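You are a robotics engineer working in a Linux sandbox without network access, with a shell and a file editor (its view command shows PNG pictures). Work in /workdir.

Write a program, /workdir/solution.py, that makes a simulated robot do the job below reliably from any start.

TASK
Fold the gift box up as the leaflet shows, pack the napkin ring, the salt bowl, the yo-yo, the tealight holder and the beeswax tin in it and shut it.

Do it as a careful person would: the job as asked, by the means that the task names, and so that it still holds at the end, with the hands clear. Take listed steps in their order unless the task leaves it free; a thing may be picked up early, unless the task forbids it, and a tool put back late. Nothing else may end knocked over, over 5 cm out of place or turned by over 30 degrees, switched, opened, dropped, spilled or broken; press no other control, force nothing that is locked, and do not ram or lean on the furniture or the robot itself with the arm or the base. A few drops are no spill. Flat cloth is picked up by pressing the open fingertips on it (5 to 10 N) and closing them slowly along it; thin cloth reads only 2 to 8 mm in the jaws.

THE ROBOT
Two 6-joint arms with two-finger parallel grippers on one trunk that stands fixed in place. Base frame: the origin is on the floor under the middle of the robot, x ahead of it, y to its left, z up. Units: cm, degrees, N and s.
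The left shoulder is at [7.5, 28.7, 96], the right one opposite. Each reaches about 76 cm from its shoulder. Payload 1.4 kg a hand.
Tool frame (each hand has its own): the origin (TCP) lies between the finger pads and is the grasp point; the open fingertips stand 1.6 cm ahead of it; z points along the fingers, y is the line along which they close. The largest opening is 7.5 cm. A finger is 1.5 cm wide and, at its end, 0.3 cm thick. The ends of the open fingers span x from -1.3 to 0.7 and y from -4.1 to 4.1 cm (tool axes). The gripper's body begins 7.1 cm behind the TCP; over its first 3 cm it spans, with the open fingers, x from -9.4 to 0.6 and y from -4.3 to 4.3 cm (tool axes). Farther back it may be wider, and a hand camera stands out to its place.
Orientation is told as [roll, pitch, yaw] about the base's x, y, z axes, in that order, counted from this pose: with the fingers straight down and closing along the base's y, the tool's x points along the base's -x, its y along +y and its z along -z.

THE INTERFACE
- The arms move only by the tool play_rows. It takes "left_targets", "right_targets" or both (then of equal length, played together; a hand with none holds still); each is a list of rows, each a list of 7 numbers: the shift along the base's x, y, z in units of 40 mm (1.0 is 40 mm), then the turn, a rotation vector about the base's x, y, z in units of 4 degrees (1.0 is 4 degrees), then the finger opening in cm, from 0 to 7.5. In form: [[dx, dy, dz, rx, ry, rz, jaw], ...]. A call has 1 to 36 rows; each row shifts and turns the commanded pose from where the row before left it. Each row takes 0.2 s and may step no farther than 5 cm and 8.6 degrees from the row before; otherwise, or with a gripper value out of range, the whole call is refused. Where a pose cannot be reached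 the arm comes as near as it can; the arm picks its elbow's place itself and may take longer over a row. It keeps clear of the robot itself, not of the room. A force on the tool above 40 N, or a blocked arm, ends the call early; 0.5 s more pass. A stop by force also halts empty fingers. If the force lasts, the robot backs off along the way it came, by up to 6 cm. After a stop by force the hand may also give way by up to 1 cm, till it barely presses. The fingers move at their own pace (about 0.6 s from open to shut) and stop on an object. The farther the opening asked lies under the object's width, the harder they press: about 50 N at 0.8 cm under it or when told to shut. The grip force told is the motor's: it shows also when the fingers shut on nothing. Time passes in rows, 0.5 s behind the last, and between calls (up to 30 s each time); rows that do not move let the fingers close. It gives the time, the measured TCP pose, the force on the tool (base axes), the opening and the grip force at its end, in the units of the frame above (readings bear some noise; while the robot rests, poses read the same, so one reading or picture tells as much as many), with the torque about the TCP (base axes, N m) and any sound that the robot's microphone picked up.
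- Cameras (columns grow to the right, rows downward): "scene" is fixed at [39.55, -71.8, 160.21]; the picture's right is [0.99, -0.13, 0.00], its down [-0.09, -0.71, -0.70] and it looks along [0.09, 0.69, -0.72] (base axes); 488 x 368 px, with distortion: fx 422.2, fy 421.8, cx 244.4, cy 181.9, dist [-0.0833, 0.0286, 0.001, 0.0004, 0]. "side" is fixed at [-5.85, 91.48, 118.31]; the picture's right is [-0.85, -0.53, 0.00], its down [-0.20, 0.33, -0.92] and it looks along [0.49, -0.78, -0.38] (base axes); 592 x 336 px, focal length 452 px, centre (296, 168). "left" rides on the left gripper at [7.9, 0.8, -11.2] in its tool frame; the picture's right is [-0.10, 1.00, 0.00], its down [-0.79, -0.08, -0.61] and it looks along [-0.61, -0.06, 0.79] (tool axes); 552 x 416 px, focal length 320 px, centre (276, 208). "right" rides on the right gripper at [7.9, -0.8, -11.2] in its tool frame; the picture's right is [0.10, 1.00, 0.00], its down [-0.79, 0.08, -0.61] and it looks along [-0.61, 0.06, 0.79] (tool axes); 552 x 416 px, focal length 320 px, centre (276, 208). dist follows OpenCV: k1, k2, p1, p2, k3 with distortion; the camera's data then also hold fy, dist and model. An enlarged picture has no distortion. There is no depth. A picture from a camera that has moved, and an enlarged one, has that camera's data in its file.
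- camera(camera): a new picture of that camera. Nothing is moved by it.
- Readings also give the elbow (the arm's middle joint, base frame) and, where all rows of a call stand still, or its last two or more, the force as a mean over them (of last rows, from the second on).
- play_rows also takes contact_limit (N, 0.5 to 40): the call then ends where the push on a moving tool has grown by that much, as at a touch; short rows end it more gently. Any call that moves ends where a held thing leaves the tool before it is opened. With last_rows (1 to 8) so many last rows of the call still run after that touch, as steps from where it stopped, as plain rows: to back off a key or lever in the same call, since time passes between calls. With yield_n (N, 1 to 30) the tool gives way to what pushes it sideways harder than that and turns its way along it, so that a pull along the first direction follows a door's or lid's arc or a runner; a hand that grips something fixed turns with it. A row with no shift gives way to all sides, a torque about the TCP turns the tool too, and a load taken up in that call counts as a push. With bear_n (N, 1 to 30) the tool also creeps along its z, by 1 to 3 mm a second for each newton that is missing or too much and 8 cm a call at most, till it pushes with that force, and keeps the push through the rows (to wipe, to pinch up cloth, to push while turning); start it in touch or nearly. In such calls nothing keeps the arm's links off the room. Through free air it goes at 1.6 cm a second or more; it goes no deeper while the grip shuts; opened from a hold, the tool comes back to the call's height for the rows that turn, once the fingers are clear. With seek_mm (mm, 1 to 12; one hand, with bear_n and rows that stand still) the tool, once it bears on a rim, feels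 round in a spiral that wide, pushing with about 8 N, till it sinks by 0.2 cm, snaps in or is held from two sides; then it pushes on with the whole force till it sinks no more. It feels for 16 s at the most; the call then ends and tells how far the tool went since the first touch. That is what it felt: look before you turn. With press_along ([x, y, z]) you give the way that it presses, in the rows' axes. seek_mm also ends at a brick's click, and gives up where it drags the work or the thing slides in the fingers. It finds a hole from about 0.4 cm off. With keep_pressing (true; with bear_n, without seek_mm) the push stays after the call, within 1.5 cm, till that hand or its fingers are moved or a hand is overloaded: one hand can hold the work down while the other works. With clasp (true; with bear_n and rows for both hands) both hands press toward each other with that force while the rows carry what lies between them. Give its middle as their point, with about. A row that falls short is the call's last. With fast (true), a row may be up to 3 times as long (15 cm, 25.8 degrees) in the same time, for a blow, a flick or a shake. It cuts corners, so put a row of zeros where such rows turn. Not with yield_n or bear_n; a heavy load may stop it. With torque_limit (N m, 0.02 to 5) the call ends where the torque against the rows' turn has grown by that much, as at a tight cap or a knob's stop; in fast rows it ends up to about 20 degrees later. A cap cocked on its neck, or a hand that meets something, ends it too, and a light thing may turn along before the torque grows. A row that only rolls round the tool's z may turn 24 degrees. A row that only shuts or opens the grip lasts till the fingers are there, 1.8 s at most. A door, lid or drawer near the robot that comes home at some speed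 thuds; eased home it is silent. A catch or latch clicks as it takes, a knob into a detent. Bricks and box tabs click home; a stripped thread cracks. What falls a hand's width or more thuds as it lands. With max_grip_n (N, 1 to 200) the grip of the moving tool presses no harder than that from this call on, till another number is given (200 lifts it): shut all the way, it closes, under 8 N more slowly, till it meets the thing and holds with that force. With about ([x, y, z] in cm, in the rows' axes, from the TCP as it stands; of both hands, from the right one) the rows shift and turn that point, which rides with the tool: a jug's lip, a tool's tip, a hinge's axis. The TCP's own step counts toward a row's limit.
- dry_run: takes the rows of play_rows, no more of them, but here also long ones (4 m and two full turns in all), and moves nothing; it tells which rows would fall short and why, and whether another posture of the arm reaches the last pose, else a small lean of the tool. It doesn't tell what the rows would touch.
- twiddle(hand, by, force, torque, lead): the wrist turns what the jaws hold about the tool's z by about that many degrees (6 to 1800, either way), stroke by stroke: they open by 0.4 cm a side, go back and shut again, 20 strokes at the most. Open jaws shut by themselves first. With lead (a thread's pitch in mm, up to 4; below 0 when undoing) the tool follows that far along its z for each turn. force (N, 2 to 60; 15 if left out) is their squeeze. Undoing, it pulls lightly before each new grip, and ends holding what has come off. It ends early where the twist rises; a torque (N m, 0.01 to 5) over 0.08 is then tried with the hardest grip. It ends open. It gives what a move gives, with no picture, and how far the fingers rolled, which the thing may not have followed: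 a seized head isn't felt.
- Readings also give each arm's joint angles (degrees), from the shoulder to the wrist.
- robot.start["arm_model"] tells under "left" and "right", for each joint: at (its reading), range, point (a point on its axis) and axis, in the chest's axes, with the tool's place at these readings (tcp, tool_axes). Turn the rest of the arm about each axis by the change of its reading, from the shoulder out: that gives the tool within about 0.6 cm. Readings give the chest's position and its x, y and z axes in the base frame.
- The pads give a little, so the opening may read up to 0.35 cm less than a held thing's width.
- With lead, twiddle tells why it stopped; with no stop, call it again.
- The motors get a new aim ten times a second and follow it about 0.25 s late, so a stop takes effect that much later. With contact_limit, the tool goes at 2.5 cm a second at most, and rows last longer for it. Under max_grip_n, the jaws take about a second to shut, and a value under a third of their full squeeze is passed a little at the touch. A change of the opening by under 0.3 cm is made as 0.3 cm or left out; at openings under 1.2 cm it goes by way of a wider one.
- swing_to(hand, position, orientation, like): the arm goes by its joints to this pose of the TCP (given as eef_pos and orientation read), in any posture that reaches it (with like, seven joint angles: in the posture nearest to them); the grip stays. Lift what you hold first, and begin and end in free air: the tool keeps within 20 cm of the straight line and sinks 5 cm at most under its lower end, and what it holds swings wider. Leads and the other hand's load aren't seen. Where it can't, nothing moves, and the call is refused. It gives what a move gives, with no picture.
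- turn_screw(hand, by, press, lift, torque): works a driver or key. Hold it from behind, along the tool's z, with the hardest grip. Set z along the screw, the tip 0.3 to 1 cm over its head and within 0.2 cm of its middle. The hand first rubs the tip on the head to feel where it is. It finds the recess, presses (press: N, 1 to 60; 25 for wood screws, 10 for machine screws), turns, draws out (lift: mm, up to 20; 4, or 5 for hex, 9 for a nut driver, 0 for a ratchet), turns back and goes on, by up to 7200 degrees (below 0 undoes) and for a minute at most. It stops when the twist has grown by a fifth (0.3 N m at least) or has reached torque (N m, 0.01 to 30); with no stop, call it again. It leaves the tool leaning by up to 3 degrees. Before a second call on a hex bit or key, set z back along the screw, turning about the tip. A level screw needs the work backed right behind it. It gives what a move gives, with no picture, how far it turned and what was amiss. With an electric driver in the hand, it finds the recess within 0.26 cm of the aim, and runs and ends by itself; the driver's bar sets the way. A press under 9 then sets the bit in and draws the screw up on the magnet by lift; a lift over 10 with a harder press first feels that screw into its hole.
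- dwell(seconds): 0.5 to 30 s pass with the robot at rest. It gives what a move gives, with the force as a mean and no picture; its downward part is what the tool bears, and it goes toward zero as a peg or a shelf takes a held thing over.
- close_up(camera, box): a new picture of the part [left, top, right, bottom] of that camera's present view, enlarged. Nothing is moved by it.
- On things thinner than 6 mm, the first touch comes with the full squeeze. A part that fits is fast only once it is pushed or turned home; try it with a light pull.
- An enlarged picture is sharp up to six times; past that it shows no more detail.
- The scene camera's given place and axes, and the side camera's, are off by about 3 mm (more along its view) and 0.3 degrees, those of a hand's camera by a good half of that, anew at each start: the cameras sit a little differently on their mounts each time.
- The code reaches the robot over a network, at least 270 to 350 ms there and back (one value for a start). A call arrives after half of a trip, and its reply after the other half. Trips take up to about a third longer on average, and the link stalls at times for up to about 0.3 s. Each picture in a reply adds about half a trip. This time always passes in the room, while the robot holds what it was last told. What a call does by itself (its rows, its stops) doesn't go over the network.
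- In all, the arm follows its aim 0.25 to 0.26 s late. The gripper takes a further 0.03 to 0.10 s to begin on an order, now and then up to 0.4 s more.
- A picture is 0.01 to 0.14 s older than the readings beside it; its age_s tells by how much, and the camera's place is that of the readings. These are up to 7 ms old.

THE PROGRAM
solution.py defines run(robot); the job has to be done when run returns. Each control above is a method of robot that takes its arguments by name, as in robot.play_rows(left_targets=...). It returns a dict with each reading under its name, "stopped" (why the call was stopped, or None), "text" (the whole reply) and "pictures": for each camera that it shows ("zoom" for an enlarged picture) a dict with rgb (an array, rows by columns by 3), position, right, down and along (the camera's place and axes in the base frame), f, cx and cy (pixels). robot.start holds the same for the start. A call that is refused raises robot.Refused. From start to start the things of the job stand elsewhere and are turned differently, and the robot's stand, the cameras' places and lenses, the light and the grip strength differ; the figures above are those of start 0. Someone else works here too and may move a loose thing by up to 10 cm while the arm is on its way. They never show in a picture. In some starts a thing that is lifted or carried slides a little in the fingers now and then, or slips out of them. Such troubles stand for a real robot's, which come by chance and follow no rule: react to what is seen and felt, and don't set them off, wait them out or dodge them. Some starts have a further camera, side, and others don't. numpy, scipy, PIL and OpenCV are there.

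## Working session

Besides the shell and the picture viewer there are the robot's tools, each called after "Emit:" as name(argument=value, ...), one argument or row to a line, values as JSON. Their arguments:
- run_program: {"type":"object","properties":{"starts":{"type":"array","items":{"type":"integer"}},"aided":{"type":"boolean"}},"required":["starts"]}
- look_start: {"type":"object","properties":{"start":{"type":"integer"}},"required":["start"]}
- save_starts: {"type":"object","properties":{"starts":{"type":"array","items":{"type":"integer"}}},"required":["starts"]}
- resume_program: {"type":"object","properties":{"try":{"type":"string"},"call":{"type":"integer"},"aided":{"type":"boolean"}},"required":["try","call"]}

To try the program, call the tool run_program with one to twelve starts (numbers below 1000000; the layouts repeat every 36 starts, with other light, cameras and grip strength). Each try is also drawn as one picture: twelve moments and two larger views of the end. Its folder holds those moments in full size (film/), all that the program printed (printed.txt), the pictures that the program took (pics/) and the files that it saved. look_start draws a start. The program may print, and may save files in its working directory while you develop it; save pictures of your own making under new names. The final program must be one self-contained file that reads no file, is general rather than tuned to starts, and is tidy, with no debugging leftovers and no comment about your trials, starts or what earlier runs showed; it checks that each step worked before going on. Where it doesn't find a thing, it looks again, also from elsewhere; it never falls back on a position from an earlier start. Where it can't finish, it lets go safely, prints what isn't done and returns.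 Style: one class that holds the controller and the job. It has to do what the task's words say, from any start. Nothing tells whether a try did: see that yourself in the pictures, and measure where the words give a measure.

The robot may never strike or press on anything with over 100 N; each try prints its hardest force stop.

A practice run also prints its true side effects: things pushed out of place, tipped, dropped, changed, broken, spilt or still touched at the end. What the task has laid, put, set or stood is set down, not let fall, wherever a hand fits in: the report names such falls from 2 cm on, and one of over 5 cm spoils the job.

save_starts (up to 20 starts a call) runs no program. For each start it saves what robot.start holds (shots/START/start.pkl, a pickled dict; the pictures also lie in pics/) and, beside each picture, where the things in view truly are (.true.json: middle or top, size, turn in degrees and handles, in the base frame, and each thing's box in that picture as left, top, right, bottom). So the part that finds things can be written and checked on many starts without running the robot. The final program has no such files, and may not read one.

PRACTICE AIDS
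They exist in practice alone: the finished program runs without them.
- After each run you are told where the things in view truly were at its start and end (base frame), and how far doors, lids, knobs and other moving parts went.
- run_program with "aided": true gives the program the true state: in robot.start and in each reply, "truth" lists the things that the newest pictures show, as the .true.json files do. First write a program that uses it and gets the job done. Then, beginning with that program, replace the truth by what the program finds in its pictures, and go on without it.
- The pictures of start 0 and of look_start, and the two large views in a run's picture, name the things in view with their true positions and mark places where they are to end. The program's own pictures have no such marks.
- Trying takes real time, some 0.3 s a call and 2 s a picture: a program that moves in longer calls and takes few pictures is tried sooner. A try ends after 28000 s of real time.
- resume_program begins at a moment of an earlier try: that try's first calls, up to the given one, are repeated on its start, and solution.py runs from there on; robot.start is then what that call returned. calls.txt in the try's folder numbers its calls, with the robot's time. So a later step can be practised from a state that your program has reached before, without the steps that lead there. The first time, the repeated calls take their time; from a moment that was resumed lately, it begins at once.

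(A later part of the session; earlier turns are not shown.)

```bash
cd /workdir && cat src/3_control.py src/4_seeing.py
```

```text
Key = dict


class GiftBoxJob:
    """The controller of both arms, and the job.

    A hand moves from key to key. A key may give, in self.frame: at or by (where the tip is to be),
    R (the tool's axes) and push (a force to bear with); also tip (x on the fingertip, and which
    finger: -1, 1, or 0 for midway), width (the opening) and squeeze (how far under it the jaws are
    sent); and its pace: speed (cm a row), turn (degrees a row) and rows (the least number).
    """

    def __init__(self, robot):
        self.robot = robot
        self.reply = robot.start
        self.frame = np.eye(4)
        self.error = {hand: USUAL_ERROR.copy() for hand in HANDS}
        self.command = {hand: self.reading(hand) for hand in HANDS}
        self.unsure = set()                  # hands whose commanded pose is known only roughly
        self.aim, self.sent, self.posture = {}, {}, {}
        self.heading = {hand: np.zeros(6) for hand in HANDS}
        self.heard = []
        for hand in HANDS:
            self.adopt(hand)
        self.colours = {}
        self.box = None
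        self.folds = {}
        self.gifts = {}
        self.packed = set()
        self.carrier = None
        self.tray_held = False
        self.bare = self.edge = None
        self.backdrop = np.array(list(itertools.product([52], range(-24, 57, 3), range(74, 105, 3))))

    # -------------------------------------------------------------------------------- moving

    def reading(self, hand):
        turn = Rotation.from_euler('xyz', self.reply[hand + '_orientation'], degrees=True)
        return pose(turn.as_matrix() @ FINGERS_DOWN, self.reply[hand + '_eef_pos'])

    def angles(self, hand):
        return joints(hand, self.reading(hand))[0]

    def opening(self, hand):
        return float(np.clip(self.reply[hand + '_gripper_width'], 0, 7.5))

    def place_of(self, hand):
        return true_tool(hand, self.angles(hand), self.error[hand])

    def adopt(self, hand):
        """Takes where the hand is as where it is meant to be; a grip is kept."""
        width = self.opening(hand)
        squeeze = 1.3 * (self.reply[hand + '_gripper_force'] > 4)
        self.aim[hand] = dict(pose=self.place_of(hand), width=width, squeeze=squeeze, tip=(0, 0), push=np.zeros(3))
        self.posture[hand] = self.angles(hand)
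        self.sent[hand] = (self.reading(hand), max(width - squeeze, 0))

    def motor_angles(self, hand, wanted):
        """What the motors have to read for the tool truly to be at the wanted pose."""
        asked = wanted
        for _ in range(3):
            got = true_tool(hand, joints(hand, asked)[0], self.error[hand])
            asked = pose(wanted[..., :3, :3] @ inv(got[..., :3, :3]) @ asked[..., :3, :3],
                         (asked + wanted - got)[..., :3, 3])
        return joints(hand, asked)

    @staticmethod
    def tip_point(tip, width):
        return np.array((tip[0], tip[1] * width / 2, TIP))

    def resolve(self, aim, key):
        """The aim that a key leads to from the given one."""
        new = {**aim, **{name: key[name] for name in ('width', 'squeeze', 'tip') if name in key}}
        turn = self.frame[:3, :3]
        R = turn @ key['R'] if 'R' in key else aim['pose'][:3, :3]
        at = apply(aim['pose'], self.tip_point(new['tip'], aim['width'])) + turn @ key.get('by', (0, 0, 0))
        if 'at' in key:
            at = apply(self.frame, key['at'])
        new['pose'] = pose(R, at - R @ self.tip_point(new['tip'], new['width']))
        if 'push' in key:
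            new['push'] = turn @ key['push']
        return new

    @staticmethod
    def rows_needed(start, end, key):
        step = offset(inv(start['pose']) @ end['pose'])
        return int(np.ceil(max(norm(step[:3]) / key.get('speed', 2), norm(step[3:]) / key.get('turn', 6),
                               norm(end['push'] - start['push']) / 3, key.get('rows', 1)) - 1e-6))

    def target(self, hand, start, end, share):
        """The pose and opening to command this far between two aims.

        The soft joints are led by what the push will bend them and by what friction holds back.
        """
        def mix(a, b):
            return a + share * (b - a)

        tips = [self.tip_point(end['tip'], aim['width']) for aim in (start, end)]
        R = start['pose'][:3, :3]
        R = R @ from_vector(share * to_vector(R.T @ end['pose'][:3, :3]))
        at = mix(apply(start['pose'], tips[0]), apply(end['pose'], tips[1]))
        q, margin = self.motor_angles(hand, pose(R, at - R @ mix(*tips)))
        if margin < -15:
            raise RuntimeError(f"the {hand} hand can't reach")
        q = np.clip(bearing(hand, q, at, mix(start['push'], end['push'])), LOWEST, HIGHEST)
        self.heading[hand] = np.clip(self.heading[hand] + (q - self.posture[hand]) / 0.08, -1, 1)
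        self.posture[hand] = q
        jaw = float(np.clip(mix(start['width'], end['width']) - end['squeeze'], 0, 7.5))
        if abs(jaw - self.sent[hand][1]) < 0.299 and 0 < jaw < 7.5:
            jaw = self.sent[hand][1]
        self.sent[hand] = (tool(hand, q + FRICTION_LAG * self.heading[hand]), jaw)
        return self.sent[hand]

    def row(self, hand, goal, jaw):
        """The row that takes the commanded pose to the goal, rounded as the robot rounds it."""
        now = self.command[hand]
        shift, turn = goal[:3, 3] - now[:3, 3], to_vector(goal[:3, :3] @ now[:3, :3].T)
        shift = np.round(shift * 4.9 / max(norm(shift), 4.9), 2)
        turn = np.round(turn * 8.4 / max(norm(turn), 8.4), 1)
        self.command[hand] = pose(from_vector(turn) @ now[:3, :3], now[:3, 3] + shift)
        return np.r_[shift / 4, turn / 4, jaw].tolist()

    def send(self, targets, **limits):
        """Makes one call; tells why it ended early, if it did."""
        rows = {hand + '_targets': [self.row(hand, *t) for t in targets[hand]] for hand in targets}
        self.reply = self.robot.play_rows(**rows, **limits)
        self.heard += re.findall(r'\w+', str(self.reply.get('heard') or ''))
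        short = re.search(r'\w+ hand out of reach.*?row (\d+).*', self.reply['text'])
        if self.reply['stopped']:
            self.command = {hand: self.reading(hand) for hand in HANDS}
        elif short:
            self.command.update({hand: targets[hand][int(short[1]) - 1][0] for hand in targets})
            self.unsure.update(targets)
        return self.reply['stopped'] or short and short[0]

    def play(self, targets, **limits):
        """Plays the targets, call by call.

        Card slipping from the jaws is no reason to stop, nor is a row that falls a little short.
        """
        done, lost, count = 0, 0, len(next(iter(targets.values())))
        while done < count:
            trouble = self.send({hand: targets[hand][done:done + 36] for hand in targets}, **limits)
            if not trouble:
                done += 36
                continue
            short = re.search(r'short by ([\d.]+) cm and ([\d.]+)', trouble)
            lost += float(short[1]) + float(short[2]) / 8 if short else 0
            if lost > 1.6 or not (short or 'left the tool' in trouble):
                raise RuntimeError(re.split('[;,]', trouble)[0])
            row = re.search(r'row (\d+)', trouble)
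            done += max(int(row[1]) - 1, 1) if row else 1
            for idle in set(HANDS) - set(targets):
                self.send({idle: [self.sent[idle]]})

    def move_both(self, paths, hold=0, **limits):
        """Moves the hands through their lists of keys in step, then holds for so many rows."""
        targets = {hand: [] for hand in paths}
        try:
            for keys in itertools.zip_longest(*paths.values(), fillvalue={}):
                ends = {hand: self.resolve(self.aim[hand], key) for hand, key in zip(paths, keys)}
                count = max(self.rows_needed(self.aim[h], ends[h], key) for h, key in zip(paths, keys))
                for hand, i in itertools.product(paths, range(1, count + 1)):
                    targets[hand].append(self.target(hand, self.aim[hand], ends[hand], i / count))
                self.aim.update(ends)
            self.play({hand: rows + rows[-1:] * hold for hand, rows in targets.items()}, **limits)
        except (RuntimeError, self.robot.Refused):
            for hand in HANDS:
                self.adopt(hand)
            raise

    def move(self, hand, *keys, **options):
        self.move_both({hand: keys}, **options)

    def wait(self, seconds):
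        self.reply = self.robot.dwell(seconds=seconds)

    def touch_down(self, hand, at, force):
        """Sets the tip down gently from above, then bears on it."""
        self.move(hand, Key(at=np.add(at, (0, 0, 1))), Key(by=(0, 0, -1.2), speed=0.4),
                  Key(at=at, push=(0, 0, -force)))

    def let_go(self, hand):
        """Eases off, opens a little and withdraws upward."""
        up = self.frame[2, :3]
        width = self.opening(hand)
        self.tray_held &= hand == 'left'
        self.move(hand, Key(push=(0, 0, 0)), Key(by=0.3 * up),
                  Key(tip=(0, 0), width=min(width + 3, 7.5), squeeze=0, rows=3), Key(by=7 * up))

    def free_hands(self):
        """Sets down whatever is held, lets go of it and withdraws."""
        for hand in HANDS:
            with contextlib.suppress(RuntimeError, self.robot.Refused):
                if self.aim[hand]['squeeze'] and self.carrier == hand:
                    self.frame = np.eye(4)
                    height = self.place_of(hand)[2, 3] - TABLE - TIP
                    self.move(hand, Key(by=(0, 0, 0.5 - height), speed=0.4), contact_limit=6)
                elif hand == 'right' and self.tray_held:
                    self.bring_tray(*self.last_station(), 0)
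            with contextlib.suppress(RuntimeError, self.robot.Refused):
                q = joints(hand, self.place_of(hand))[0]
                if self.clearance(hand, q[None], self.opening(hand), self.obstacles())[0, 1:3].min() < 2:
                    self.let_go(hand)
        self.carrier = None

    def obstacles(self):
        """A cloud of points on all that stands on the table."""
        rim = np.array([(3 * cos(a), 3 * sin(a), 2.5) for a in range(0, 360, 45)] + [(0, 0, 2.5)])
        clouds = [self.backdrop] + [apply(place, rim) for place in self.gifts.values()]
        return np.vstack(clouds if self.box is None else clouds + [box_points(self.box, self.folds)])

    def clearance(self, hand, q, width, points):
        """For each posture, its gaps to the robot's body, the table, the points and the other arm."""
        a, b = capsules(hand, q, width)
        other = OTHER[hand]
        c, d = capsules(other, joints(other, self.aim[other]['pose'])[0], self.opening(other))
        arms = segment_gap(a[:, :, None], b[:, :, None], c, d) - RADIUS[:, None] - RADIUS
        thin = points[::4]
        wrist = segment_gap(a[:, 1:6, None], b[:, 1:6, None], thin, thin) - RADIUS[1:6, None]
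        things = np.minimum(wrist.min((1, 2)), hand_gap(hand, tool(hand, q), width, points))
        table = (np.minimum(a, b)[..., 2] - RADIUS).min(1) - TABLE
        return np.stack([body_gap(hand, a, b), table, things, arms.min((1, 2))], 1)

    def plan(self, hand, start, goal, width):
        """A list of postures that leads clear of everything from the start to the goal."""
        points = self.obstacles()
        ends = self.clearance(hand, np.array([start, goal]), width, points)
        needed = np.minimum(ends.min(0) - 0.3, (2.5, 5.5, 2, 3.5))

        def line(a, b, step):
            return np.linspace(a, b, int(abs(b - a).max() / step) + 2)

        def free(a, b):
            return all((self.clearance(hand, line(a, b, step), width, points) >= needed).all()
                       for step in (15, 2.5))

        def nearest(tree, q):
            return min(tree, key=lambda branch: norm(branch[-1] - q))

        random = np.random.default_rng(0)
        trees, way = ([[start]], [[goal]]), [start, goal] if free(start, goal) else None
        for i in range(0 if way else 2500):
            guess = (start + goal) / 2 + random.normal(size=6) * min(10 + i, 50)
            guess = np.clip(guess, LOWEST + 9, HIGHEST - 9)
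            branch = nearest(trees[i % 2], guess)
            guess = branch[-1] + (guess - branch[-1]) * 20 / max(abs(guess - branch[-1]).max(), 20)
            if free(branch[-1], guess):
                trees[i % 2].append(branch + [guess])
                meeting = nearest(trees[1 - i % 2], guess)
                if free(meeting[-1], guess):
                    way = (branch + [guess] + meeting[::-1])[::-1 if i % 2 else 1]
                    break
        if not way:
            raise RuntimeError(f'the {hand} arm finds no free way')
        postures = []
        while len(way) > 1:
            j = next(j for j in range(len(way) - 1, 0, -1) if j == 1 or free(way[0], way[j]))
            postures += list(line(way[0], way[j], 6)[1:])
            way = way[j:]
        return postures

    def travel(self, hand, key):
        """Takes the hand through free air to a key."""
        aim, goal = self.aim[hand], self.resolve(self.aim[hand], key)
        end, margin = joints(hand, goal['pose'])
        if margin < -4:
            raise RuntimeError(f"the {hand} hand can't reach")
        way = self.plan(hand, joints(hand, aim['pose'])[0], end, aim['width'])
        keys = [Key(R=M[:3, :3], at=apply(M, (0, 0, TIP)), tip=(0, 0), speed=4.5, turn=8.3)
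                for M in inv(self.frame) @ tool(hand, np.array(way))]
        self.move(hand, *keys[:-1], Key(keys[-1], rows=3), key)
        asked = self.sent[hand][0]
        astray = offset(inv(asked) @ self.reading(hand))
        if hand in self.unsure or norm(astray[:3]) > 0.9 or norm(astray[3:]) > 2:
            turn = Rotation.from_matrix(asked[:3, :3] @ FINGERS_DOWN).as_euler('xyz', degrees=True)
            self.reply = self.robot.swing_to(hand=hand, position=asked[:3, 3].tolist(),
                                             orientation=turn.tolist(),
                                             like=np.insert(self.posture[hand], 2, 0).tolist())
            self.command[hand] = asked
            self.unsure.discard(hand)

    def take_posture(self, hand, q, **jaws):
        M = inv(self.frame) @ tool(hand, q)
        self.travel(hand, Key(R=M[:3, :3], at=apply(M, (0, 0, TIP)), tip=(0, 0), **jaws))

    def park(self, hand):
        """Takes the arm out of the other one's way."""
        rest = np.array((-35.0, 5, 90, 65, 90, 0))
        if abs(joints(hand, self.aim[hand]['pose'])[0] - rest).max() > 10:
            self.take_posture(hand, rest)

    def ease(self, hand, keys):
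        """How much room the arm has at the tightest of these keys; the fingers may touch things."""
        aims = list(itertools.accumulate(keys, self.resolve, initial=self.aim[hand]))[1:]
        poses = np.array([aim['pose'] for aim in aims])
        q, margin = joints(hand, poses)
        if margin.min() < -5:
            return margin.min() / 4
        a, b = capsules(hand, q, aims[0]['width'])
< truncated lines 302-325 >
....get('fy', f), f))
            rgb = cv2.undistort(rgb, lens, np.array(picture['dist'], float), None, plain)
        view = dict(camera=camera, rgb=cv2.GaussianBlur(rgb.astype(np.float32), (0, 0), 0.7), f=f,
                    centre=centre, pose=pose(axes(picture['along'], picture['down']), picture['position']))
        blocks = apply(inv(view['pose']), BASE_PLATE)
        hidden = draw(view, blocks[blocks[..., 2].min(1) > 1])
        if camera in HANDS:
            view['angles'] = self.angles(camera)
            view['pose'] = true_camera(camera, view['angles'], self.error[camera])
            hidden[self.own_fingers(view, camera, self.opening(camera))] = 1
        for hand in set(HANDS) - {camera}:
            ends = capsules(hand, joints(hand, self.place_of(hand))[0], self.opening(hand))
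            beads = apply(inv(view['pose']), np.linspace(*ends, 12)).reshape(-1, 3)
            for bead, radius in zip(beads, np.tile(RADIUS + 1.8, 12)):
                if bead[2] > 0.3 * norm(bead):
                    cv2.circle(hidden, pixels(view, bead).astype(int), int(f * radius / bead[2]), 1, -1)
        view['clear'] = (hidden == 0).astype(np.float32)
        colours = self.colours.get(camera) or table_and_card(view)
        if colours:
            view['table'], view['tan'] = colours
            warmth = np.array((1, 0, -view['table'][0] / view['table'][2]), np.float32)
            view['card'] = np.clip(2.5 * (view['rgb'] @ warmth) / (view['tan'] @ warmth) - 0.4, 0, 1)
        return view

    def shot(self, camera):
        """A new view, taken once the soft arms have stopped swaying."""
        self.wait(1.2)
        return self.make_view(camera, self.robot.camera(camera=camera)['pictures'][camera])

    def viewpoints(self, hand, points, toward, distance, scatter=0.25):
        """Free postures that show the points from about this way and distance, and their merits."""
        random = np.random.default_rng(1)
        count, middle = 5000, points.mean(0)
        way = unit(unit(toward) + random.normal(size=(count, 3)) * scatter)
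        away = distance * random.uniform(0.75, 1.3, (count, 1))
        cameras = pose(axes(way, random.normal(size=(count, 3))) @ rx(random.uniform(-22, -8, count))
                       @ ry(random.uniform(-15, 15, count)), middle - way * away)
        q, margin = joints(hand, cameras @ inv(MOUNT[hand]))
        kept = np.flatnonzero((margin > 9) & (abs(q[:, 4] - 90) < 60))[:250]
        if len(kept):
            gaps = self.clearance(hand, q[kept], self.aim[hand]['width'], self.obstacles())
            kept = kept[(gaps > (3, 7, 3, 4)).all(1)]
        if not len(kept):
            if scatter > 0.9:
                raise RuntimeError(f'the {hand} hand finds no place to look from')
            return self.viewpoints(hand, points, toward, distance * 1.15, scatter + 0.2)
        clear = (~self.own_fingers(HAND_LENS, hand, self.aim[hand]['width'])).astype(np.float32)
        clear[:12] = clear[:, :12] = clear[:, -12:] = 0
        shown = sample(clear, pixels(HAND_LENS, apply(inv(cameras[kept])[:, None], points))) > 0.9
        other = OTHER[hand]
        a, b = capsules(other, self.angles(other), self.opening(other))
        eyes = cameras[kept, None, None, :3, 3]
        shown &= (segment_gap(eyes, points[:, None], a, b) > RADIUS + 1.5).all(-1)
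        merit = shown.mean(1) - 0.6 * norm(way[kept] - unit(toward)) ** 2 - 0.2 * away[kept, 0] / distance
        return q[kept], merit

    def view_of(self, hand, points, toward=(0, 0, -1), distance=35):
        """Goes to a good place near by from which to see the points, and takes a picture."""
        q, merit = self.viewpoints(hand, points, toward, distance)
        self.take_posture(hand, q[np.argmax(merit - abs(q - self.angles(hand)).max(1) / 600)])
        return self.shot(hand)

    def find_blank(self):
        """Finds the flat blank, roughly, in the pictures of all cameras."""
        for attempt in range(2):
            views = [self.shot(camera) for camera in self.robot.start['pictures']]
            views = [view for view in views if 'card' in view]
            box = search_box(views, {}, range(-180, 180, 3)) if views else None
            for view in sorted(views, key=lambda view: view['camera'] in HANDS):
                slack = 3 if view['camera'] in HANDS else 0.1
                fit = fit_box([view], box, {}, (3, 3, slack, slack, slack, 6))
                if fit.share > 0.6:
                    self.box = on_table(*fit.box[:2, 3], yaw_of(fit.box))
                    return
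            for hand in HANDS:
                self.take_posture(hand, (15 + 15 * attempt, -5, 75, 78, 90, 0))
        raise RuntimeError("the box's blank is nowhere to be seen")

    def solve_errors(self, sightings, first):
        """Fits both arms' calibration and the blank's place to the sightings; gives the misfit."""
        def split(x):
            return dict(zip(HANDS, USUAL_ERROR + ERROR_SPREAD * x[3:].reshape(2, -1)))

        def blank(x):
            return first @ pose(rz(x[2]), (x[0], x[1], 0))

        def misfit(x):
            gaps = []
            for hand, error in split(x).items():
                if sightings[hand]:
                    q, seen, weight = map(np.array, zip(*sightings[hand]))
                    off = offset(inv(true_camera(hand, q, error) @ seen) @ blank(x))
                    gaps.append(4 * (weight @ off[..., None]).ravel())
            return np.r_[np.concatenate(gaps), x]

        result = least_squares(misfit, np.zeros(3 + 2 * len(USUAL_ERROR)), method='lm', ftol=1e-3)
        self.error, self.box = split(result.x), blank(result.x)
        for hand in HANDS:
            self.aim[hand]['pose'] = true_tool(hand, self.posture[hand], self.error[hand])
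        return norm(result.fun[:-len(result.x)].reshape(-1, 6)) / 4

    def calibrate(self):
        """Learns where the hands and the table's edge truly are, by looking at the blank from many postures."""
        self.find_blank()
        sightings, first, views = {hand: [] for hand in HANDS}, self.box, []
        for hand in HANDS:
            self.park(OTHER[hand])
            self.move(hand, Key(width=0, squeeze=0))
            outline = apply(self.box, CORNERS[(CORNERS[:, 1] < 20) & (CORNERS[:, 2] == 0)][::2])
            q, merit = self.viewpoints(hand, outline, (0, 0, -1), 36, 0.45)
            q = q[np.argsort(-merit)[:max(len(q) * 2 // 3, 12)]]
            chosen = [0]
            while len(chosen) < 11:
                chosen.append(np.argmax(norm((q[:, None] - q[chosen]) * (1, 1, 1, 1, 1, 0.6)).min(1)))
            here = q[0]
            while chosen:
                chosen.sort(key=lambda i: abs(q[i] - here).max())
                here = q[chosen.pop(0)]
                self.take_posture(hand, here)
                views.append(view := self.shot(hand))
                if 'card' not in view:
                    continue
                fit = fit_box([view], self.box, {}, (8, 8, 8, 15, 15, 15))
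                if fit.share > 0.6:
                    self.colours[hand] = view['table'], view['tan']
                    sightings[hand].append((view['angles'], inv(view['pose']) @ fit.box, fit.weight))
                    misfits = self.solve_errors(sightings, first)[-len(sightings[hand]):]
                    if misfits.max() > 2.5 and len(misfits) > 3:
                        del sightings[hand][np.argmax(misfits)]
                        self.solve_errors(sightings, first)
            if len(sightings[hand]) < 8:
                raise RuntimeError(f"the {hand} hand's pictures of the blank don't agree")
        for view in views:
            view['pose'] = true_camera(view['camera'], view['angles'], self.error[view['camera']])
        self.edge = near_edge(views, map(self.box_pixels, views))

    def box_pixels(self, view):
        return grown(draw_box(view, self.box @ panel_poses(self.folds)), 4)

    def scan(self, hand, xs, ys):
        """Views, one after the other, of what has not been seen yet of this part of the table."""
        unseen = np.array(list(itertools.product(range(*xs, 4), range(*ys, 4), [TABLE])))
        self.park(OTHER[hand])
        self.move(hand, Key(width=0, squeeze=0))
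        while len(unseen) > 2:
            patch = max(norm(unseen[:, None] - unseen) < 21, key=sum)
            view = self.view_of(hand, unseen[patch], ((unseen[patch, 0].mean() - 30) / 45, 0, -1), 42)
            yield view
            clear = cv2.erode(view['clear'], np.ones((51, 51)), borderValue=0)
            seen = sample(clear, pixels(view, apply(inv(view['pose']), unseen[None])))[0] > 0.5
            unseen = unseen[~seen if seen.any() else ~patch]

    def identify(self, views):
        """Picks the gifts that are not packed yet out of the views; tells whether all are there."""
        names, groups = [name for name in GIFTS if name not in self.packed], []
        for view in views:
            for xy, looks in spot_things(view, self.box_pixels(view)):
                group = next((g for g in groups if norm(g[0][0] - xy) < 3), None)
                if group is None:
                    groups.append(group := [])
                group.append((xy, looks, view))
        misfit = np.array([[np.percentile([unlikeness(g[1], name) for g in group], 30)
                            for group in groups] for name in names])
        self.gifts = {name: place for name, place in self.gifts.items() if name in self.packed}
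        for i, j in zip(*linear_sum_assignment(misfit + [1 / len(group) for group in groups])):
            if misfit[i, j] < 3:
                xy, _, view = min(groups[j], key=lambda g: norm(g[2]['pose'][:2, 3] - g[0]))
                self.gifts[names[i]] = fit_gift(view, self.box_pixels(view), names[i], xy)
        return len(self.gifts) == len(GIFTS)

    def find_gifts(self):
        """Looks the table over, and then the box's floor, until all the gifts are found."""
        views = []
        for part in (('right', (20, 73), (-42, 15)), ('left', (18, 75), (-2, 50)),
                     ('right', (18, 71), (-52, 5))):
            for view in self.scan(*part):
                views.append(view)
                if self.identify(views):
                    return
        self.find_inside([name for name in GIFTS if name not in self.gifts])
        if len(self.gifts) < len(GIFTS):
            raise RuntimeError('not found: ' + ', '.join(set(GIFTS) - set(self.gifts)))

    def find_inside(self, names):
        """Looks for these gifts on the box's floor, and forgets those that aren't there."""
        self.park('left')
        self.move('right', Key(width=0, squeeze=0))
        view = self.view_of('right', apply(self.box, turned((4, 0), (9, 0), (13, WALL))))
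        was = self.box
        self.believe(self.measure(view, was, {}), 0.8)
        self.gifts.update({name: self.box @ inv(was) @ self.gifts[name] for name in self.packed})
        for name in names:
            self.gifts[name] = fit_rim(view, self.box, name, self.gifts)
            if self.gifts[name] is None:
                del self.gifts[name]

    def in_box(self, name):
        """A gift's place in the box's frame."""
        return (inv(self.box) @ self.gifts[name])[:2, 3]

    def survey(self):
        """Finds the gifts, the bare table, and the leaflet and the wall behind the work."""
        views = [*self.scan('right', (20, 73), (-42, 15)), *self.scan('left', (46, 75), (14, 59))]
        if not self.identify(views):
            self.find_gifts()
        plans = [from_above(view, not_table(view) * ~self.box_pixels(view)) for view in views]
        seen = sum(shown for _, shown in plans)
        taken = sum(things * shown for things, shown in plans) > 0.6 * seen
        for place in self.gifts.values():
            taken[norm(GRID - place[:2, 3]) < 5.5] = False
        self.bare = (seen > 0) & ~taken & (GRID[..., 0] > self.edge)
        behind = ndimage.binary_opening(ndimage.binary_closing(taken, iterations=2), iterations=3)
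        behind = behind & (GRID[..., 0] > 42) | (GRID[..., 0] > 90)
        foot = [GRID[np.argmax(behind[:, j]), j] for j in range(0, GRID.shape[1], 4)]
        self.backdrop = np.array([(x + 0.3 * up, y, TABLE + up)
                                  for x, y in foot if -30 < y < 64 for up in range(0, 31, 3)])

    def look(self, hand, free=(), of=('floor', 'left side', 'right side', 'front', 'back'),
             toward=(0, 0, -1), distance=36):
        """Measures the box's place, and the free folds within their ranges, with one hand's camera."""
        shown = np.isin(CORNER_PANEL, [INDEX[name] for name in (*of, *free)])
        points = apply(self.box @ panel_poses(self.folds)[CORNER_PANEL], CORNERS)[shown][::2]
        fits = []
        for attempt, enough in enumerate((0.8, 0.7, 0.6)):
            view = self.view_of(hand, points, self.box[:3, :3] @ toward, distance + 7 * attempt)
            fits.append(self.measure(view, self.box, free))
            if fits[-1].share < 0.8 and self.level():
                elsewhere = search_box([view], self.folds, yaw_of(self.box) + np.arange(-39, 40, 3))
                fits.append(self.measure(view, elsewhere, free))
            if self.believe(max(fits, key=lambda fit: fit.share), enough):
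                return
        raise RuntimeError("the box doesn't look as it should")

    def look_among(self, hand, shapes, toward=(0, 0.1, -1)):
        """Finds out which of these sets of folds the box has, and measures its place."""
        view = self.view_of(hand, apply(self.box, turned((15, 0), (10, 8))), self.box[:3, :3] @ toward, 38)
        self.folds.update(max(shapes, key=lambda s: fit_box([view], self.box, {**self.folds, **s}, ON_TABLE).cover))
        if not self.believe(self.measure(view, self.box, {}), 0.8):
            self.look(hand)

    def level(self):
        return self.box[2, 2] > cos(3)

    def measure(self, view, box, free):
        """Fits the box to a view, leaving out the gifts, and freeing the folds that seem amiss."""
        gifts = [apply(inv(view['pose']) @ place, turned((3.6, 0), (3.6, 2.4))) for place in self.gifts.values()]
        view = {**view, 'clear': view['clear'] * (draw(view, gifts) == 0)}
        spread = ON_TABLE if self.level() else (2, 2, 1.5, 5, 5, 6)
        fit = fit_box([view], box, self.folds, spread, free)
        doubted = {name: (0, 100) for name in fit.amiss if name in self.folds and 'ear' not in name}
        if doubted:
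            other = fit_box([view], fit.box, self.folds, spread, {**dict(free), **doubted})
            fit = other if other.share > fit.share + 0.05 else fit
        return fit

    def believe(self, fit, enough):
        """Takes a fit over if enough of its outline matches; tells whether it does."""
        if fit.share > enough:
            self.frame = self.box = on_table(*fit.box[:2, 3], yaw_of(fit.box)) if self.level() else fit.box
            self.folds.update(fit.folds)
        return fit.share > enough
```

```bash
cd /workdir && cat src/5_gifts.py src/7_lid.py src/8_job.py src/9_run.py
```

```text
    # ----------------------------------------------------------------------- handling the gifts

    def room(self, hand, poses, width, points):
        """How much room the arm has at each of these tool poses; below 0 it doesn't fit."""
        q, margin = joints(hand, poses)
        room = np.minimum(margin, self.motor_angles(hand, poses)[1] - 1) / 5
        fits = np.flatnonzero(room > 0)
        for part in np.array_split(fits, len(fits) // 100 + 1) if len(fits) else []:
            body, table, things, _ = self.clearance(hand, q[part], width, points).T
            room[part] = np.min([room[part], body - 1, 10 * table - 2, 3 * things], 0)
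        return np.minimum(room, 2.5)

    def plan_grasp(self, hand, name, spots):
        """The best way to take a gift to one of the spots: tool axes, grip height, skew and spot; or None.

        A square gift may be taken a little askew: the jaws turn it as they close.
        """
        place, gift = self.gifts.pop(name), GIFTS[name]
        points = self.obstacles()
        self.gifts[name] = place
        sides = (range(0, 360, 90), (0, -14, 14)) if 'square' in gift else (range(0, 360, 15), [0])
        azimuth, skew, dip, lean = np.array(list(itertools.product(*sides, range(40, 116, 5), (0, -12, 12)))).T
        R, height = pointing(azimuth, dip, 180) @ rx(lean), 0.6 + abs(lean) / 20
        grips, places = pose(R, np.outer(height, (0, 0, 1)) - TIP * R[:, :, 2]), place @ pose(rz(skew))
        room = np.minimum(self.room(hand, places @ grips, 7.5, points),
                          self.room(hand, places @ pose(R, (0, 0, 4) - (5 + TIP) * R[:, :, 2]), 7.5, points))
        cost = abs(dip - 78) / 40 + abs(lean) / 10 + abs(skew) / 7
        best, choice = -np.inf, None
        for i in sorted(np.flatnonzero(room > 0), key=lambda i: cost[i] - room[i])[:150]:
            if room[i] - cost[i] <= best:
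                break
            there = np.minimum(self.room(hand, spots @ grips[i], gift['width'] + 0.6, points), room[i])
            wrist = abs(joints(hand, spots @ grips[i])[0] - joints(hand, places[i] @ grips[i])[0])[:, 5]
            merit = np.where((there > 0) & (wrist < 120), there - cost[i] - wrist / 300, -np.inf)
            for j in np.argsort(-merit)[:3]:
                if merit[j] > best:
                    path = np.r_[self.carry_path(hand, places[i], spots[j]), [spots[j] @ pose(p=(0, 0, 7))]]
                    if self.room(hand, path @ grips[i], gift['width'], points).min() > 0:
                        best, choice = merit[j], (R[i], height[i], skew[i], spots[j])
        return choice

    def check_gift(self, view, name):
        """Tells from a close view whether the gift still stands where it was taken to be."""
        was, ignored = self.gifts[name], self.box_pixels(view)
        near = [xy for xy, looks in spot_things(view, ignored)
                if norm(xy - was[:2, 3]) < 3.5 and unlikeness(looks, name) < 4.5]
        if near:
            self.gifts[name] = fit_gift(view, ignored, name, near[0])
        elif abs(self.in_box(name)).max() > 8:
            self.find_gifts()
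        moved = inv(was) @ self.gifts[name]
        turn = (yaw_of(moved) + 45) % 90 - 45 if 'square' in GIFTS[name] else 0
        self.gifts[name] = was @ pose(rz(turn), moved[:3, 3])
        return norm(moved[:3, 3]) < 1.2 and abs(turn) < 10

    def lies_below(self, hand, name):
        """Tells from a last look between the open jaws whether the gift is there to be taken."""
        view, xy = self.shot(hand), self.gifts[name][:2, 3]
        off = fit_gift(view, self.box_pixels(view), name, xy)[:2, 3] - xy
        return norm(off) < 2 and abs(off @ self.aim[hand]['pose'][:2, 1]) < 0.9

    def holds(self, hand, name):
        return abs(self.opening(hand) + 0.1 - GIFTS[name]['width']) < 0.55

    def transfer(self, hand, name, R, height, skew, spot):
        """Takes a gift to the spot; tells whether it did."""
        width = GIFTS[name]['width']

        def get_ready():
            self.park(OTHER[hand])
            self.frame = self.gifts[name] @ pose(rz(skew))
            self.move(hand, Key(width=7.5, squeeze=0, tip=(0, 0)))
            return self.frame

        above = Key(R=R, at=(0, 0, 4) - 5 * R[:, 2])
        for looked_twice in (False, True):
            place = get_ready()
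            if R[2, 2] < -sin(58):
                self.travel(hand, above)
                view = self.shot(hand)
            else:
                view = self.view_of(hand, apply(place, turned((5, 0))), distance=26)
            if not self.check_gift(view, name):
                return False
            place = get_ready()
            self.travel(hand, above)
            self.move(hand, Key(R=R, at=(0, 0, 3.8)))
            if looked_twice or self.lies_below(hand, name):
                break
            self.move(hand, above)
        self.move(hand, Key(at=(0, 0, height), speed=0.6))
        self.carrier = hand
        self.move(hand, Key(width=width, squeeze=1.3, rows=3), hold=3, max_grip_n=25)
        if self.holds(hand, name):
            path = inv(place) @ self.carry_path(hand, place, spot) @ pose(R, (0, 0, height))
            self.move(hand, Key(by=(0, 0, 2), speed=1), *[Key(R=M[:3, :3], at=M[:3, 3]) for M in path])
        if self.holds(hand, name):
            self.frame = spot
            self.move(hand, Key(at=(0, 0, height + 1.2), speed=1), Key(at=(0, 0, height), speed=0.3))
        arrived, self.carrier = self.holds(hand, name), None
        self.move(hand, Key(width=max(width, self.opening(hand)) + 0.7, squeeze=0, rows=3),
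                  Key(rows=2), Key(by=(0, 0, 3), speed=1), Key(by=(0, 0, 4)))
        if arrived:
            self.gifts[name] = spot
        return arrived

    def carry_path(self, hand, here, there):
        """Poses that swing a gift round the shoulder between two places, over the gifts and the walls."""
        (x0, y0, z0), (x1, y1, z1) = here[:3, 3] - SHOULDER[hand], there[:3, 3] - SHOULDER[hand]
        sweep = atan2(y1, x1) - atan2(y0, x0)
        twist = sweep + (yaw_of(there @ inv(here)) - sweep + 180) % 360 - 180
        t = np.linspace(0, 1, int(max(np.hypot(x1 - x0, y1 - y0) / 1.7, abs(twist) / 5.5)) + 2)
        out = np.linspace((np.hypot(x0, y0), 0, z0 + 3.4), (np.hypot(x1, y1), 0, z1 + 3.4), len(t))
        at = apply(pose(rz(atan2(y0, x0) + t * sweep), SHOULDER[hand]), out)
        if self.folds:
            at[:, 2] += np.interp(abs(apply(inv(self.box), at)[:, :2]).max(1), (15, 19), (3.6, 0))
        return pose(rz(t * twist) @ here[:3, :3], at)

    def make_room(self):
        """Sets aside the gifts that lie where the box is to pass, or too far off to pack.

        What only the left hand can reach, it sets down within reach of the right one.
        """
        needed = {'right': cKDTree(self.workspace()[:, :2]), 'left': cKDTree(box_points(self.box, self.folds)[:, :2])}
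        cells = GRID[::2, ::2].reshape(-1, 2)
        margin = (CELL * ndimage.distance_transform_edt(self.bare))[::2, ::2].ravel()
        cells = cells[(margin > 4) & (cKDTree(self.backdrop[:, :2]).query(cells)[0] > 7) & (cells[:, 1] < 0)
                      & (abs(norm(cells - SHOULDER['right'][:2]) - 41.5) < 15.5)]

        def in_the_way(name):
            xy = self.gifts[name][:2, 3]
            return needed['right'].query(xy)[0] < 4.5 or not 24 < norm(xy - SHOULDER['right'][:2]) < 59

        def choices():
            for hand, name in itertools.product(HANDS[::-1], filter(in_the_way, self.gifts)):
                if (hand, name) in moved:
                    continue
                others = np.array([place[:2, 3] for other, place in self.gifts.items() if other != name])
                free = cells[(cKDTree(others).query(cells)[0] > 8.3) & (needed[hand].query(cells)[0] > 5.5)]
                for x, y in sorted(free, key=lambda xy: norm((xy - (48, -12)) * (0.6, 1)))[:60:12]:
                    choice = self.plan_grasp(hand, name, on_table(x, y, np.arange(0, 360, 15)))
                    if choice:
                        yield hand, name, *choice

        moved = set()
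        for _ in range(14):
            choice = next(choices(), None)
            if not choice:
                return
            if self.transfer(*choice):
                moved.add(choice[:2])

    # ---------------------------------------------------------------------------- folding the lid

    def panel(self, name, **folds):
        return panel_poses({**self.folds, **folds})[INDEX[name]]

    def bring_tray(self, *goal):
        """Takes the tray by its front wall to a station, and keeps hold of it."""
        self.park('left')
        if not self.tray_held:
            self.box = on_table(*self.box[:2, 3], yaw_of(self.box))
            self.look('right')
            if self.ease('right', [self.front_key(0.35, 8, 0, 0)]) < -0.5:
                self.slide_box(self.bench(-1))
                self.park('left')
            self.above_front()
            self.grip_front(0.8)
            self.tray_held = True
        now = (*apply(self.box, (0, -9.8, 0))[:2], yaw_of(self.box), atan2(*self.box[2, 1:3]))
        self.frame = np.eye(4)
        self.move('right', Key(push=(0, 0, -1)), *[self.tray_key(station(*at)) for at in np.linspace(now, goal, 9)[1:]],
                  Key(push=(0, 0, -6)))
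        self.frame = self.box = station(*goal)

    @staticmethod
    def tray_key(box):
        return Key(R=box[:3, :3] @ astride(), at=apply(box, (0, -9.3, 0.8)), speed=1, turn=3)

    def best_station(self, keys, *ranges):
        """The station, out of these ranges, at which the left arm has most room for the keys."""
        def merit(place):
            self.frame = self.box = station(*place)
            return min(self.ease('left', keys), self.ease('right', [self.tray_key(np.eye(4))]), 3) - place[3] / 60

        box = self.box
        best = max(itertools.product(*ranges), key=merit)
        self.frame = self.box = box
        return best

    def look_at_lid(self, name, toward):
        self.move('left', Key(width=5, squeeze=0, tip=(0, 0)))
        self.look('left', {'back': (15, 50), name: (0, 110)}, ('lid', 'left wing', 'right wing', 'flap'), toward, 30)
        return self.folds[name]

    def bend_keys(self, name, R, at, out, top):
        """Keys that lead the jaws onto a panel's faces, round its crease, and back and off."""
        def key(angle, shift=0, **more):
            M = self.panel(name, **{name: angle})
            return Key(R=M[:3, :3] @ R, at=apply(M, np.add(at, shift)), **more)

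        now = self.folds.get(name, 0)
        return ([key(now, out, width=5, squeeze=0, tip=(0, 0)), key(now), Key(width=0, rows=4)],
                [*map(key, np.linspace(now, top, 28))],
                [*map(key, np.linspace(top, 0.6 * top, 11)), Key(width=2.5, rows=2), key(0.6 * top, out)])

    def bend(self, name, onto, around, off):
        self.travel('left', onto[0])
        self.move('left', *onto[1:], hold=3, max_grip_n=40)
        self.check_grip('left', name)
        self.move('left', *around, hold=28)
        self.move('left', *off)

    def pinch_keys(self, g, gap):
        """Keys that lead the jaws round the lid's edge and a standing wing, shut them, and lead them off."""
        lid = self.panel('lid')
        R = axes((-g * sin(14 - 6 * g), -cos(14 - 6 * g), 0), (0, 0, -g))

        def key(inward, y, z, roll, width, squeeze=0, **pace):
            return Key(R=lid[:3, :3] @ ry(g * roll) @ R, at=apply(lid, (g * (8.7 - inward), y, z)),
                       tip=(0.6, g), width=width, squeeze=squeeze, **pace)

        return ([key(2.5, 38.5, -1.5, 10, 7.5), key(2.5, 29, -1.3, 10, 7.5), key(4.7, 29, -0.1, 45, 7.5)],
                [key(4.8, 29, 0, roll, width, width - gap, turn=3)
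                 for roll, width in ((45, 6.6), (32, 5.1), (20, 3.6), (8, 2.2), (-3, gap + 0.1))],
                [key(4.6, 29, 0, 5, 3.5), key(4, 29, -1, 15, 7.5), key(3, 29, -1, 15, 7.5), key(3, 39, -1, 15, 7.5)])

    def pinch_wing(self, g, gap):
        """Pinches a standing wing nearly flat onto the lid; tells whether the jaws got that far."""
        onto, shut, off = self.pinch_keys(g, gap)
        self.travel('left', onto[0])
        self.move('left', *onto[1:], shut[0], Key(rows=4), *shut[1:3], max_grip_n=14)
        self.move('left', *shut[3:], hold=30, max_grip_n=28 if self.opening('left') < 4.6 else 14)
        flat = self.opening('left') < 2.1
        self.move('left', *off)
        return flat

    def fold_wing(self, g):
        """Bends a wing up, then pinches it until it stays past the square."""
        wing, pinches = f'{FLANK[g]} wing', 0

        def bending():
            return self.bend_keys(wing, axes((0, -1, 0), (0, 0, -g)), (11.1 * g, 29.3, 0.15), (0, 5.5, 0), 143)

        keys = sum(bending(), [])[::3] + sum(self.pinch_keys(g, 1.6), [])
        self.bring_tray(*self.best_station(keys, (43, 41), (-9, -6), (36, 28, 20), range(8, 39, 6)))
        for _ in range(6):
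            angle = self.look_at_lid(wing, (0, -0.8, -1))
            if angle > 91.5 - pinches or pinches > 2:
                return
            if angle < 72:
                self.bend(wing, *bending())
            else:
                pinches += self.pinch_wing(g, 1.5 - 0.25 * pinches)
            self.folds[wing] = 84
        raise RuntimeError(f'the {wing} springs back')

    def fold_flap(self):
        """Bends the flap well past the square."""
        def bending():
            return self.bend_keys('flap', axes((sin(40), -cos(40), 0), (0, 0, -1)), (3, 34.5, 0.15), (-2, 4.5, 0), 120)

        self.bring_tray(*self.best_station(sum(bending(), [])[::3], (41, 43), (-6, -9), (0, 6), (0, 6, 12)))
        for _ in range(3):
            if self.look_at_lid('flap', (0.6, 0, -1)) > 60:
                return
            self.bend('flap', *bending())
            self.folds['flap'] = 70
        raise RuntimeError('the flap springs back')

    def lid_key(self, back, lid, dip, gap=0.1, tilt=0, **more):
        """The shut fingers on the lid's outside."""
        M = inv(station(0, 0, 0)) @ station(0, 0, 0, tilt) @ self.panel('lid', back=back, lid=lid)
        return Key(R=pointing(-90, dip, 80), at=apply(M, (0, 27, -gap)), tip=(0, 0), width=0, squeeze=0, **more)

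    def crease_lid(self):
        """Pushes the lid up and over for a while, so that it stays high enough to get behind it."""
        tilt = max(55 - self.folds['back'], 12)
        self.bring_tray(*self.last_station(), tilt)
        self.frame = station(*self.last_station())
        self.move('left', Key(width=0, squeeze=0))
        self.travel('left', self.lid_key(self.folds['back'] - 1, 0, 25, 2.5, tilt))
        way = ((55 - tilt, 0, 25, tilt), (44, 2, 25, 11), (54, 8, 30, 0), (63, 16, 40, 0), (72, 28, 45, 0), (80, 38, 45, 0))
        self.move_both({'left': [self.lid_key(*at, tilt=tilt) for *at, tilt in way],
                        'right': [self.tray_key(inv(self.frame) @ station(*self.last_station(), at[3])) for at in way]})
        self.box = self.frame
        self.wait(10)
        self.move('left', self.lid_key(72, 28, 45), self.lid_key(58, 22, 40), self.lid_key(40, 15, 25), Key(by=(0, 3, -1)))
        self.folds.update(back=40, lid=9)
        self.let_go('right')
        self.park('left')

    # ------------------------------------------------------------------------ packing and shutting

    def pack(self):
        """Sets the gifts on the tray's floor: the ring in the middle and the others round it."""
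        self.park('left')
        self.look('right')
        for _ in range(14):
            if len(self.gifts) < len(GIFTS):
                self.find_gifts()
            hand, name, choice = next(self.ways_to_pack(), (None,) * 3)
            if hand:
                if self.transfer(hand, name, *choice):
                    self.packed.add(name)
            elif any(abs(self.in_box(name)).max() > 8 for name in GIFTS):
                raise RuntimeError('a gift is out of reach')
            elif self.check_packing():
                return
        raise RuntimeError('the gifts keep slipping')

    def check_packing(self):
        """Tells whether the gifts lie where they were set down; those that don't are to be packed anew."""
        meant = {name: self.in_box(name) for name in GIFTS if name in self.packed}
        self.find_inside(meant)
        self.packed = {name for name, xy in meant.items()
                       if name in self.gifts and abs(self.in_box(name) - xy).max() < 1.4}
        return len(self.packed) == len(meant)

    def ways_to_pack(self):
        taken = [self.in_box(name) for name in self.packed]
        for hand, name in itertools.product(HANDS[::-1], GIFTS):
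            if name not in self.packed:
                places = [(0, 0.25)] if name == 'napkin ring' else itertools.product((-4.6, 4.6), (4.6, -4.1))
                for x, y in places:
                    if all(norm(other - (x, y)) > 4 for other in taken):
                        turns = np.arange(0, 360, 90 if 'square' in GIFTS[name] else 15)
                        choice = self.plan_grasp(hand, name, self.box @ pose(rz(turns), (x, y, THICKNESS)))
                        if choice:
                            yield hand, name, choice

    @staticmethod
    def tuck_key(y, z, inward=0, upward=0):
        return Key(R=pointing(85, 55, 270), at=(0, y, z), push=(0, inward, upward), tip=(0, 0), width=0,
                   squeeze=0, speed=0.5)

    def swing_lid(self):
        """Pushes the lid over until its wings have entered the tray, which the right hand backs."""
        back, lid = self.folds['back'], self.folds['lid']
        way = [(45, 12, 25), (58, 18, 35), (72, 22, 45), (85, 28, 45), (90, 40, 45), (90, 50, 45), (90, 60, 45)]
        way = [(max(b, back), max(l, lid), dip if lid < 25 else 45) for b, l, dip in way] + [(90, 70, 45)]
        self.travel('right', self.tuck_key(-15, 5))
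        self.move('right', self.tuck_key(-13, 2.5), self.tuck_key(-10.3, 2.5))
        self.move('left', Key(width=0, squeeze=0))
        self.travel('left', self.lid_key(back, lid, way[0][2], 2.5))
        self.move('left', *[self.lid_key(*at, speed=1) for at in way], hold=15)
        self.move('right', self.tuck_key(-13, 2.5), self.tuck_key(-15, 5))
        self.folds.update(back=90, lid=68)

    def leave_lid(self):
        """Takes the left hand back along the lid's arc, so that a lid that isn't home can follow it."""
        self.move('left', Key(push=(0, 0, 0)),
                  *[self.lid_key(90, lid, 45, 2) for lid in np.arange(min(self.folds['lid'], 85), 14, -10)])
        self.park('left')
        self.look_among('right', [dict(back=88, lid=92, flap=88), dict(back=88, lid=75, flap=70),
                                  *[dict(back=45, lid=lid, flap=62) for lid in (20, 38, 56)]], (0.5, 0.2, -1))

    def tuck_flap(self):
        """Presses the flap in behind the front wall with one hand while the other brings the lid down."""
        _, y, z = apply(self.panel('flap'), (0, 36.97, 0))
        self.travel('right', self.tuck_key(y - 2.5, z - 0.8))
        way = ((70, 0, y, z - 0.9), (70, 0, -9.3, z - 1.2, 2), (70, 0, -7.6, 7, 4, 1), (74, 2, -7.5, 6, 4, 2),
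               (77, 5, -7.6, 5.6, 4, 4), (80, 8, -8, 6, 3, 5), (82, 8, -8.7, 6.3, 3, 5))
        self.move_both({'left': [self.lid_key(90, at[0], 45, push=(0, 0, -at[1]), rows=4) for at in way],
                        'right': [self.tuck_key(*at[2:]) for at in way]}, hold=2)
        self.move('right', Key(push=(0, 0, 0), by=(0, -1, 0.5), rows=4), Key(by=(0, -6, 2)))
        self.move('left', self.lid_key(90, 89, 45, speed=0.3, push=(0, 0, -5)), hold=20)
        self.folds.update(back=88, lid=92, flap=88)

    def shut(self):
        """Swings the lid over, tucks the flap in and presses the lid home."""
        self.park('left')
        self.move('right', Key(width=0, squeeze=0))
        self.look('right', {'back': (25, 90), 'lid': (0, 70)}, toward=(0.5, 0, -1))
        astray = norm(offset(inv(station(*self.last_station())) @ self.box) / (3, 3, 1, 1, 1, 8)) > 1
        if astray and self.folds['back'] + self.folds['lid'] < 115:
            self.bring_tray(*self.last_station(), 0)
            self.let_go('right')
            self.look('right')
        self.swing_lid()
        self.look('right', {'lid': (20, 80)}, toward=(0.3, 0.5, -1))
        if self.folds['lid'] > 58:
            self.tuck_flap()
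        self.leave_lid()
        if self.folds['lid'] < 85:
            raise RuntimeError('the lid springs open')

    # ----------------------------------------------------------------------------------- the job

    def steps(self):
        """The steps in the leaflet's order: what is done, how often it may be tried, and the call."""
        yield 'finding the blank', 2, self.calibrate
        yield 'finding the gifts', 2, self.survey
        yield 'making room', 4, self.make_room
        yield 'raising the sides', 5, self.raise_sides
        for g, flank in FLANK.items():
            yield f'creasing the {flank} side', 3, self.crease_side, g
        for (g, flank), (e, end) in itertools.product(reversed(FLANK.items()), END.items()):
            yield f'folding the {flank} {end} ear', 3, self.fold_ear, g, e
        yield 'folding the front wall', 4, self.fold_front
        yield 'folding the back wall', 3, self.fold_back
        for g, flank in FLANK.items():
            yield f'folding the {flank} wing', 3, self.fold_wing, g
        yield 'folding the flap', 3, self.fold_flap
        yield 'creasing the lid', 3, self.crease_lid
        yield 'packing the gifts', 4, self.pack
        yield 'shutting the lid', 4, self.shut

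    def attempt(self, title, tries, step, *arguments):
        """Carries a step out; where it fails, frees the hands and begins again. Tells whether it worked."""
        for _ in range(tries):
            try:
                step(*arguments)
                return True
            except (RuntimeError, self.robot.Refused) as trouble:
                print(f'Trouble in {title}: {trouble}')
                self.free_hands()
                if self.folds and not self.tray_held:
                    with contextlib.suppress(RuntimeError, self.robot.Refused):
                        self.park('right')
                        self.look('left')
        return False

    def work(self):
        undone = list(itertools.dropwhile(lambda step: self.attempt(*step), self.steps()))
        if undone:
            print('Not done: ' + ', '.join(step[0] for step in undone))
        else:
            print('The box is folded, packed and shut.')


def run(robot):
    GiftBoxJob(robot).work()
```

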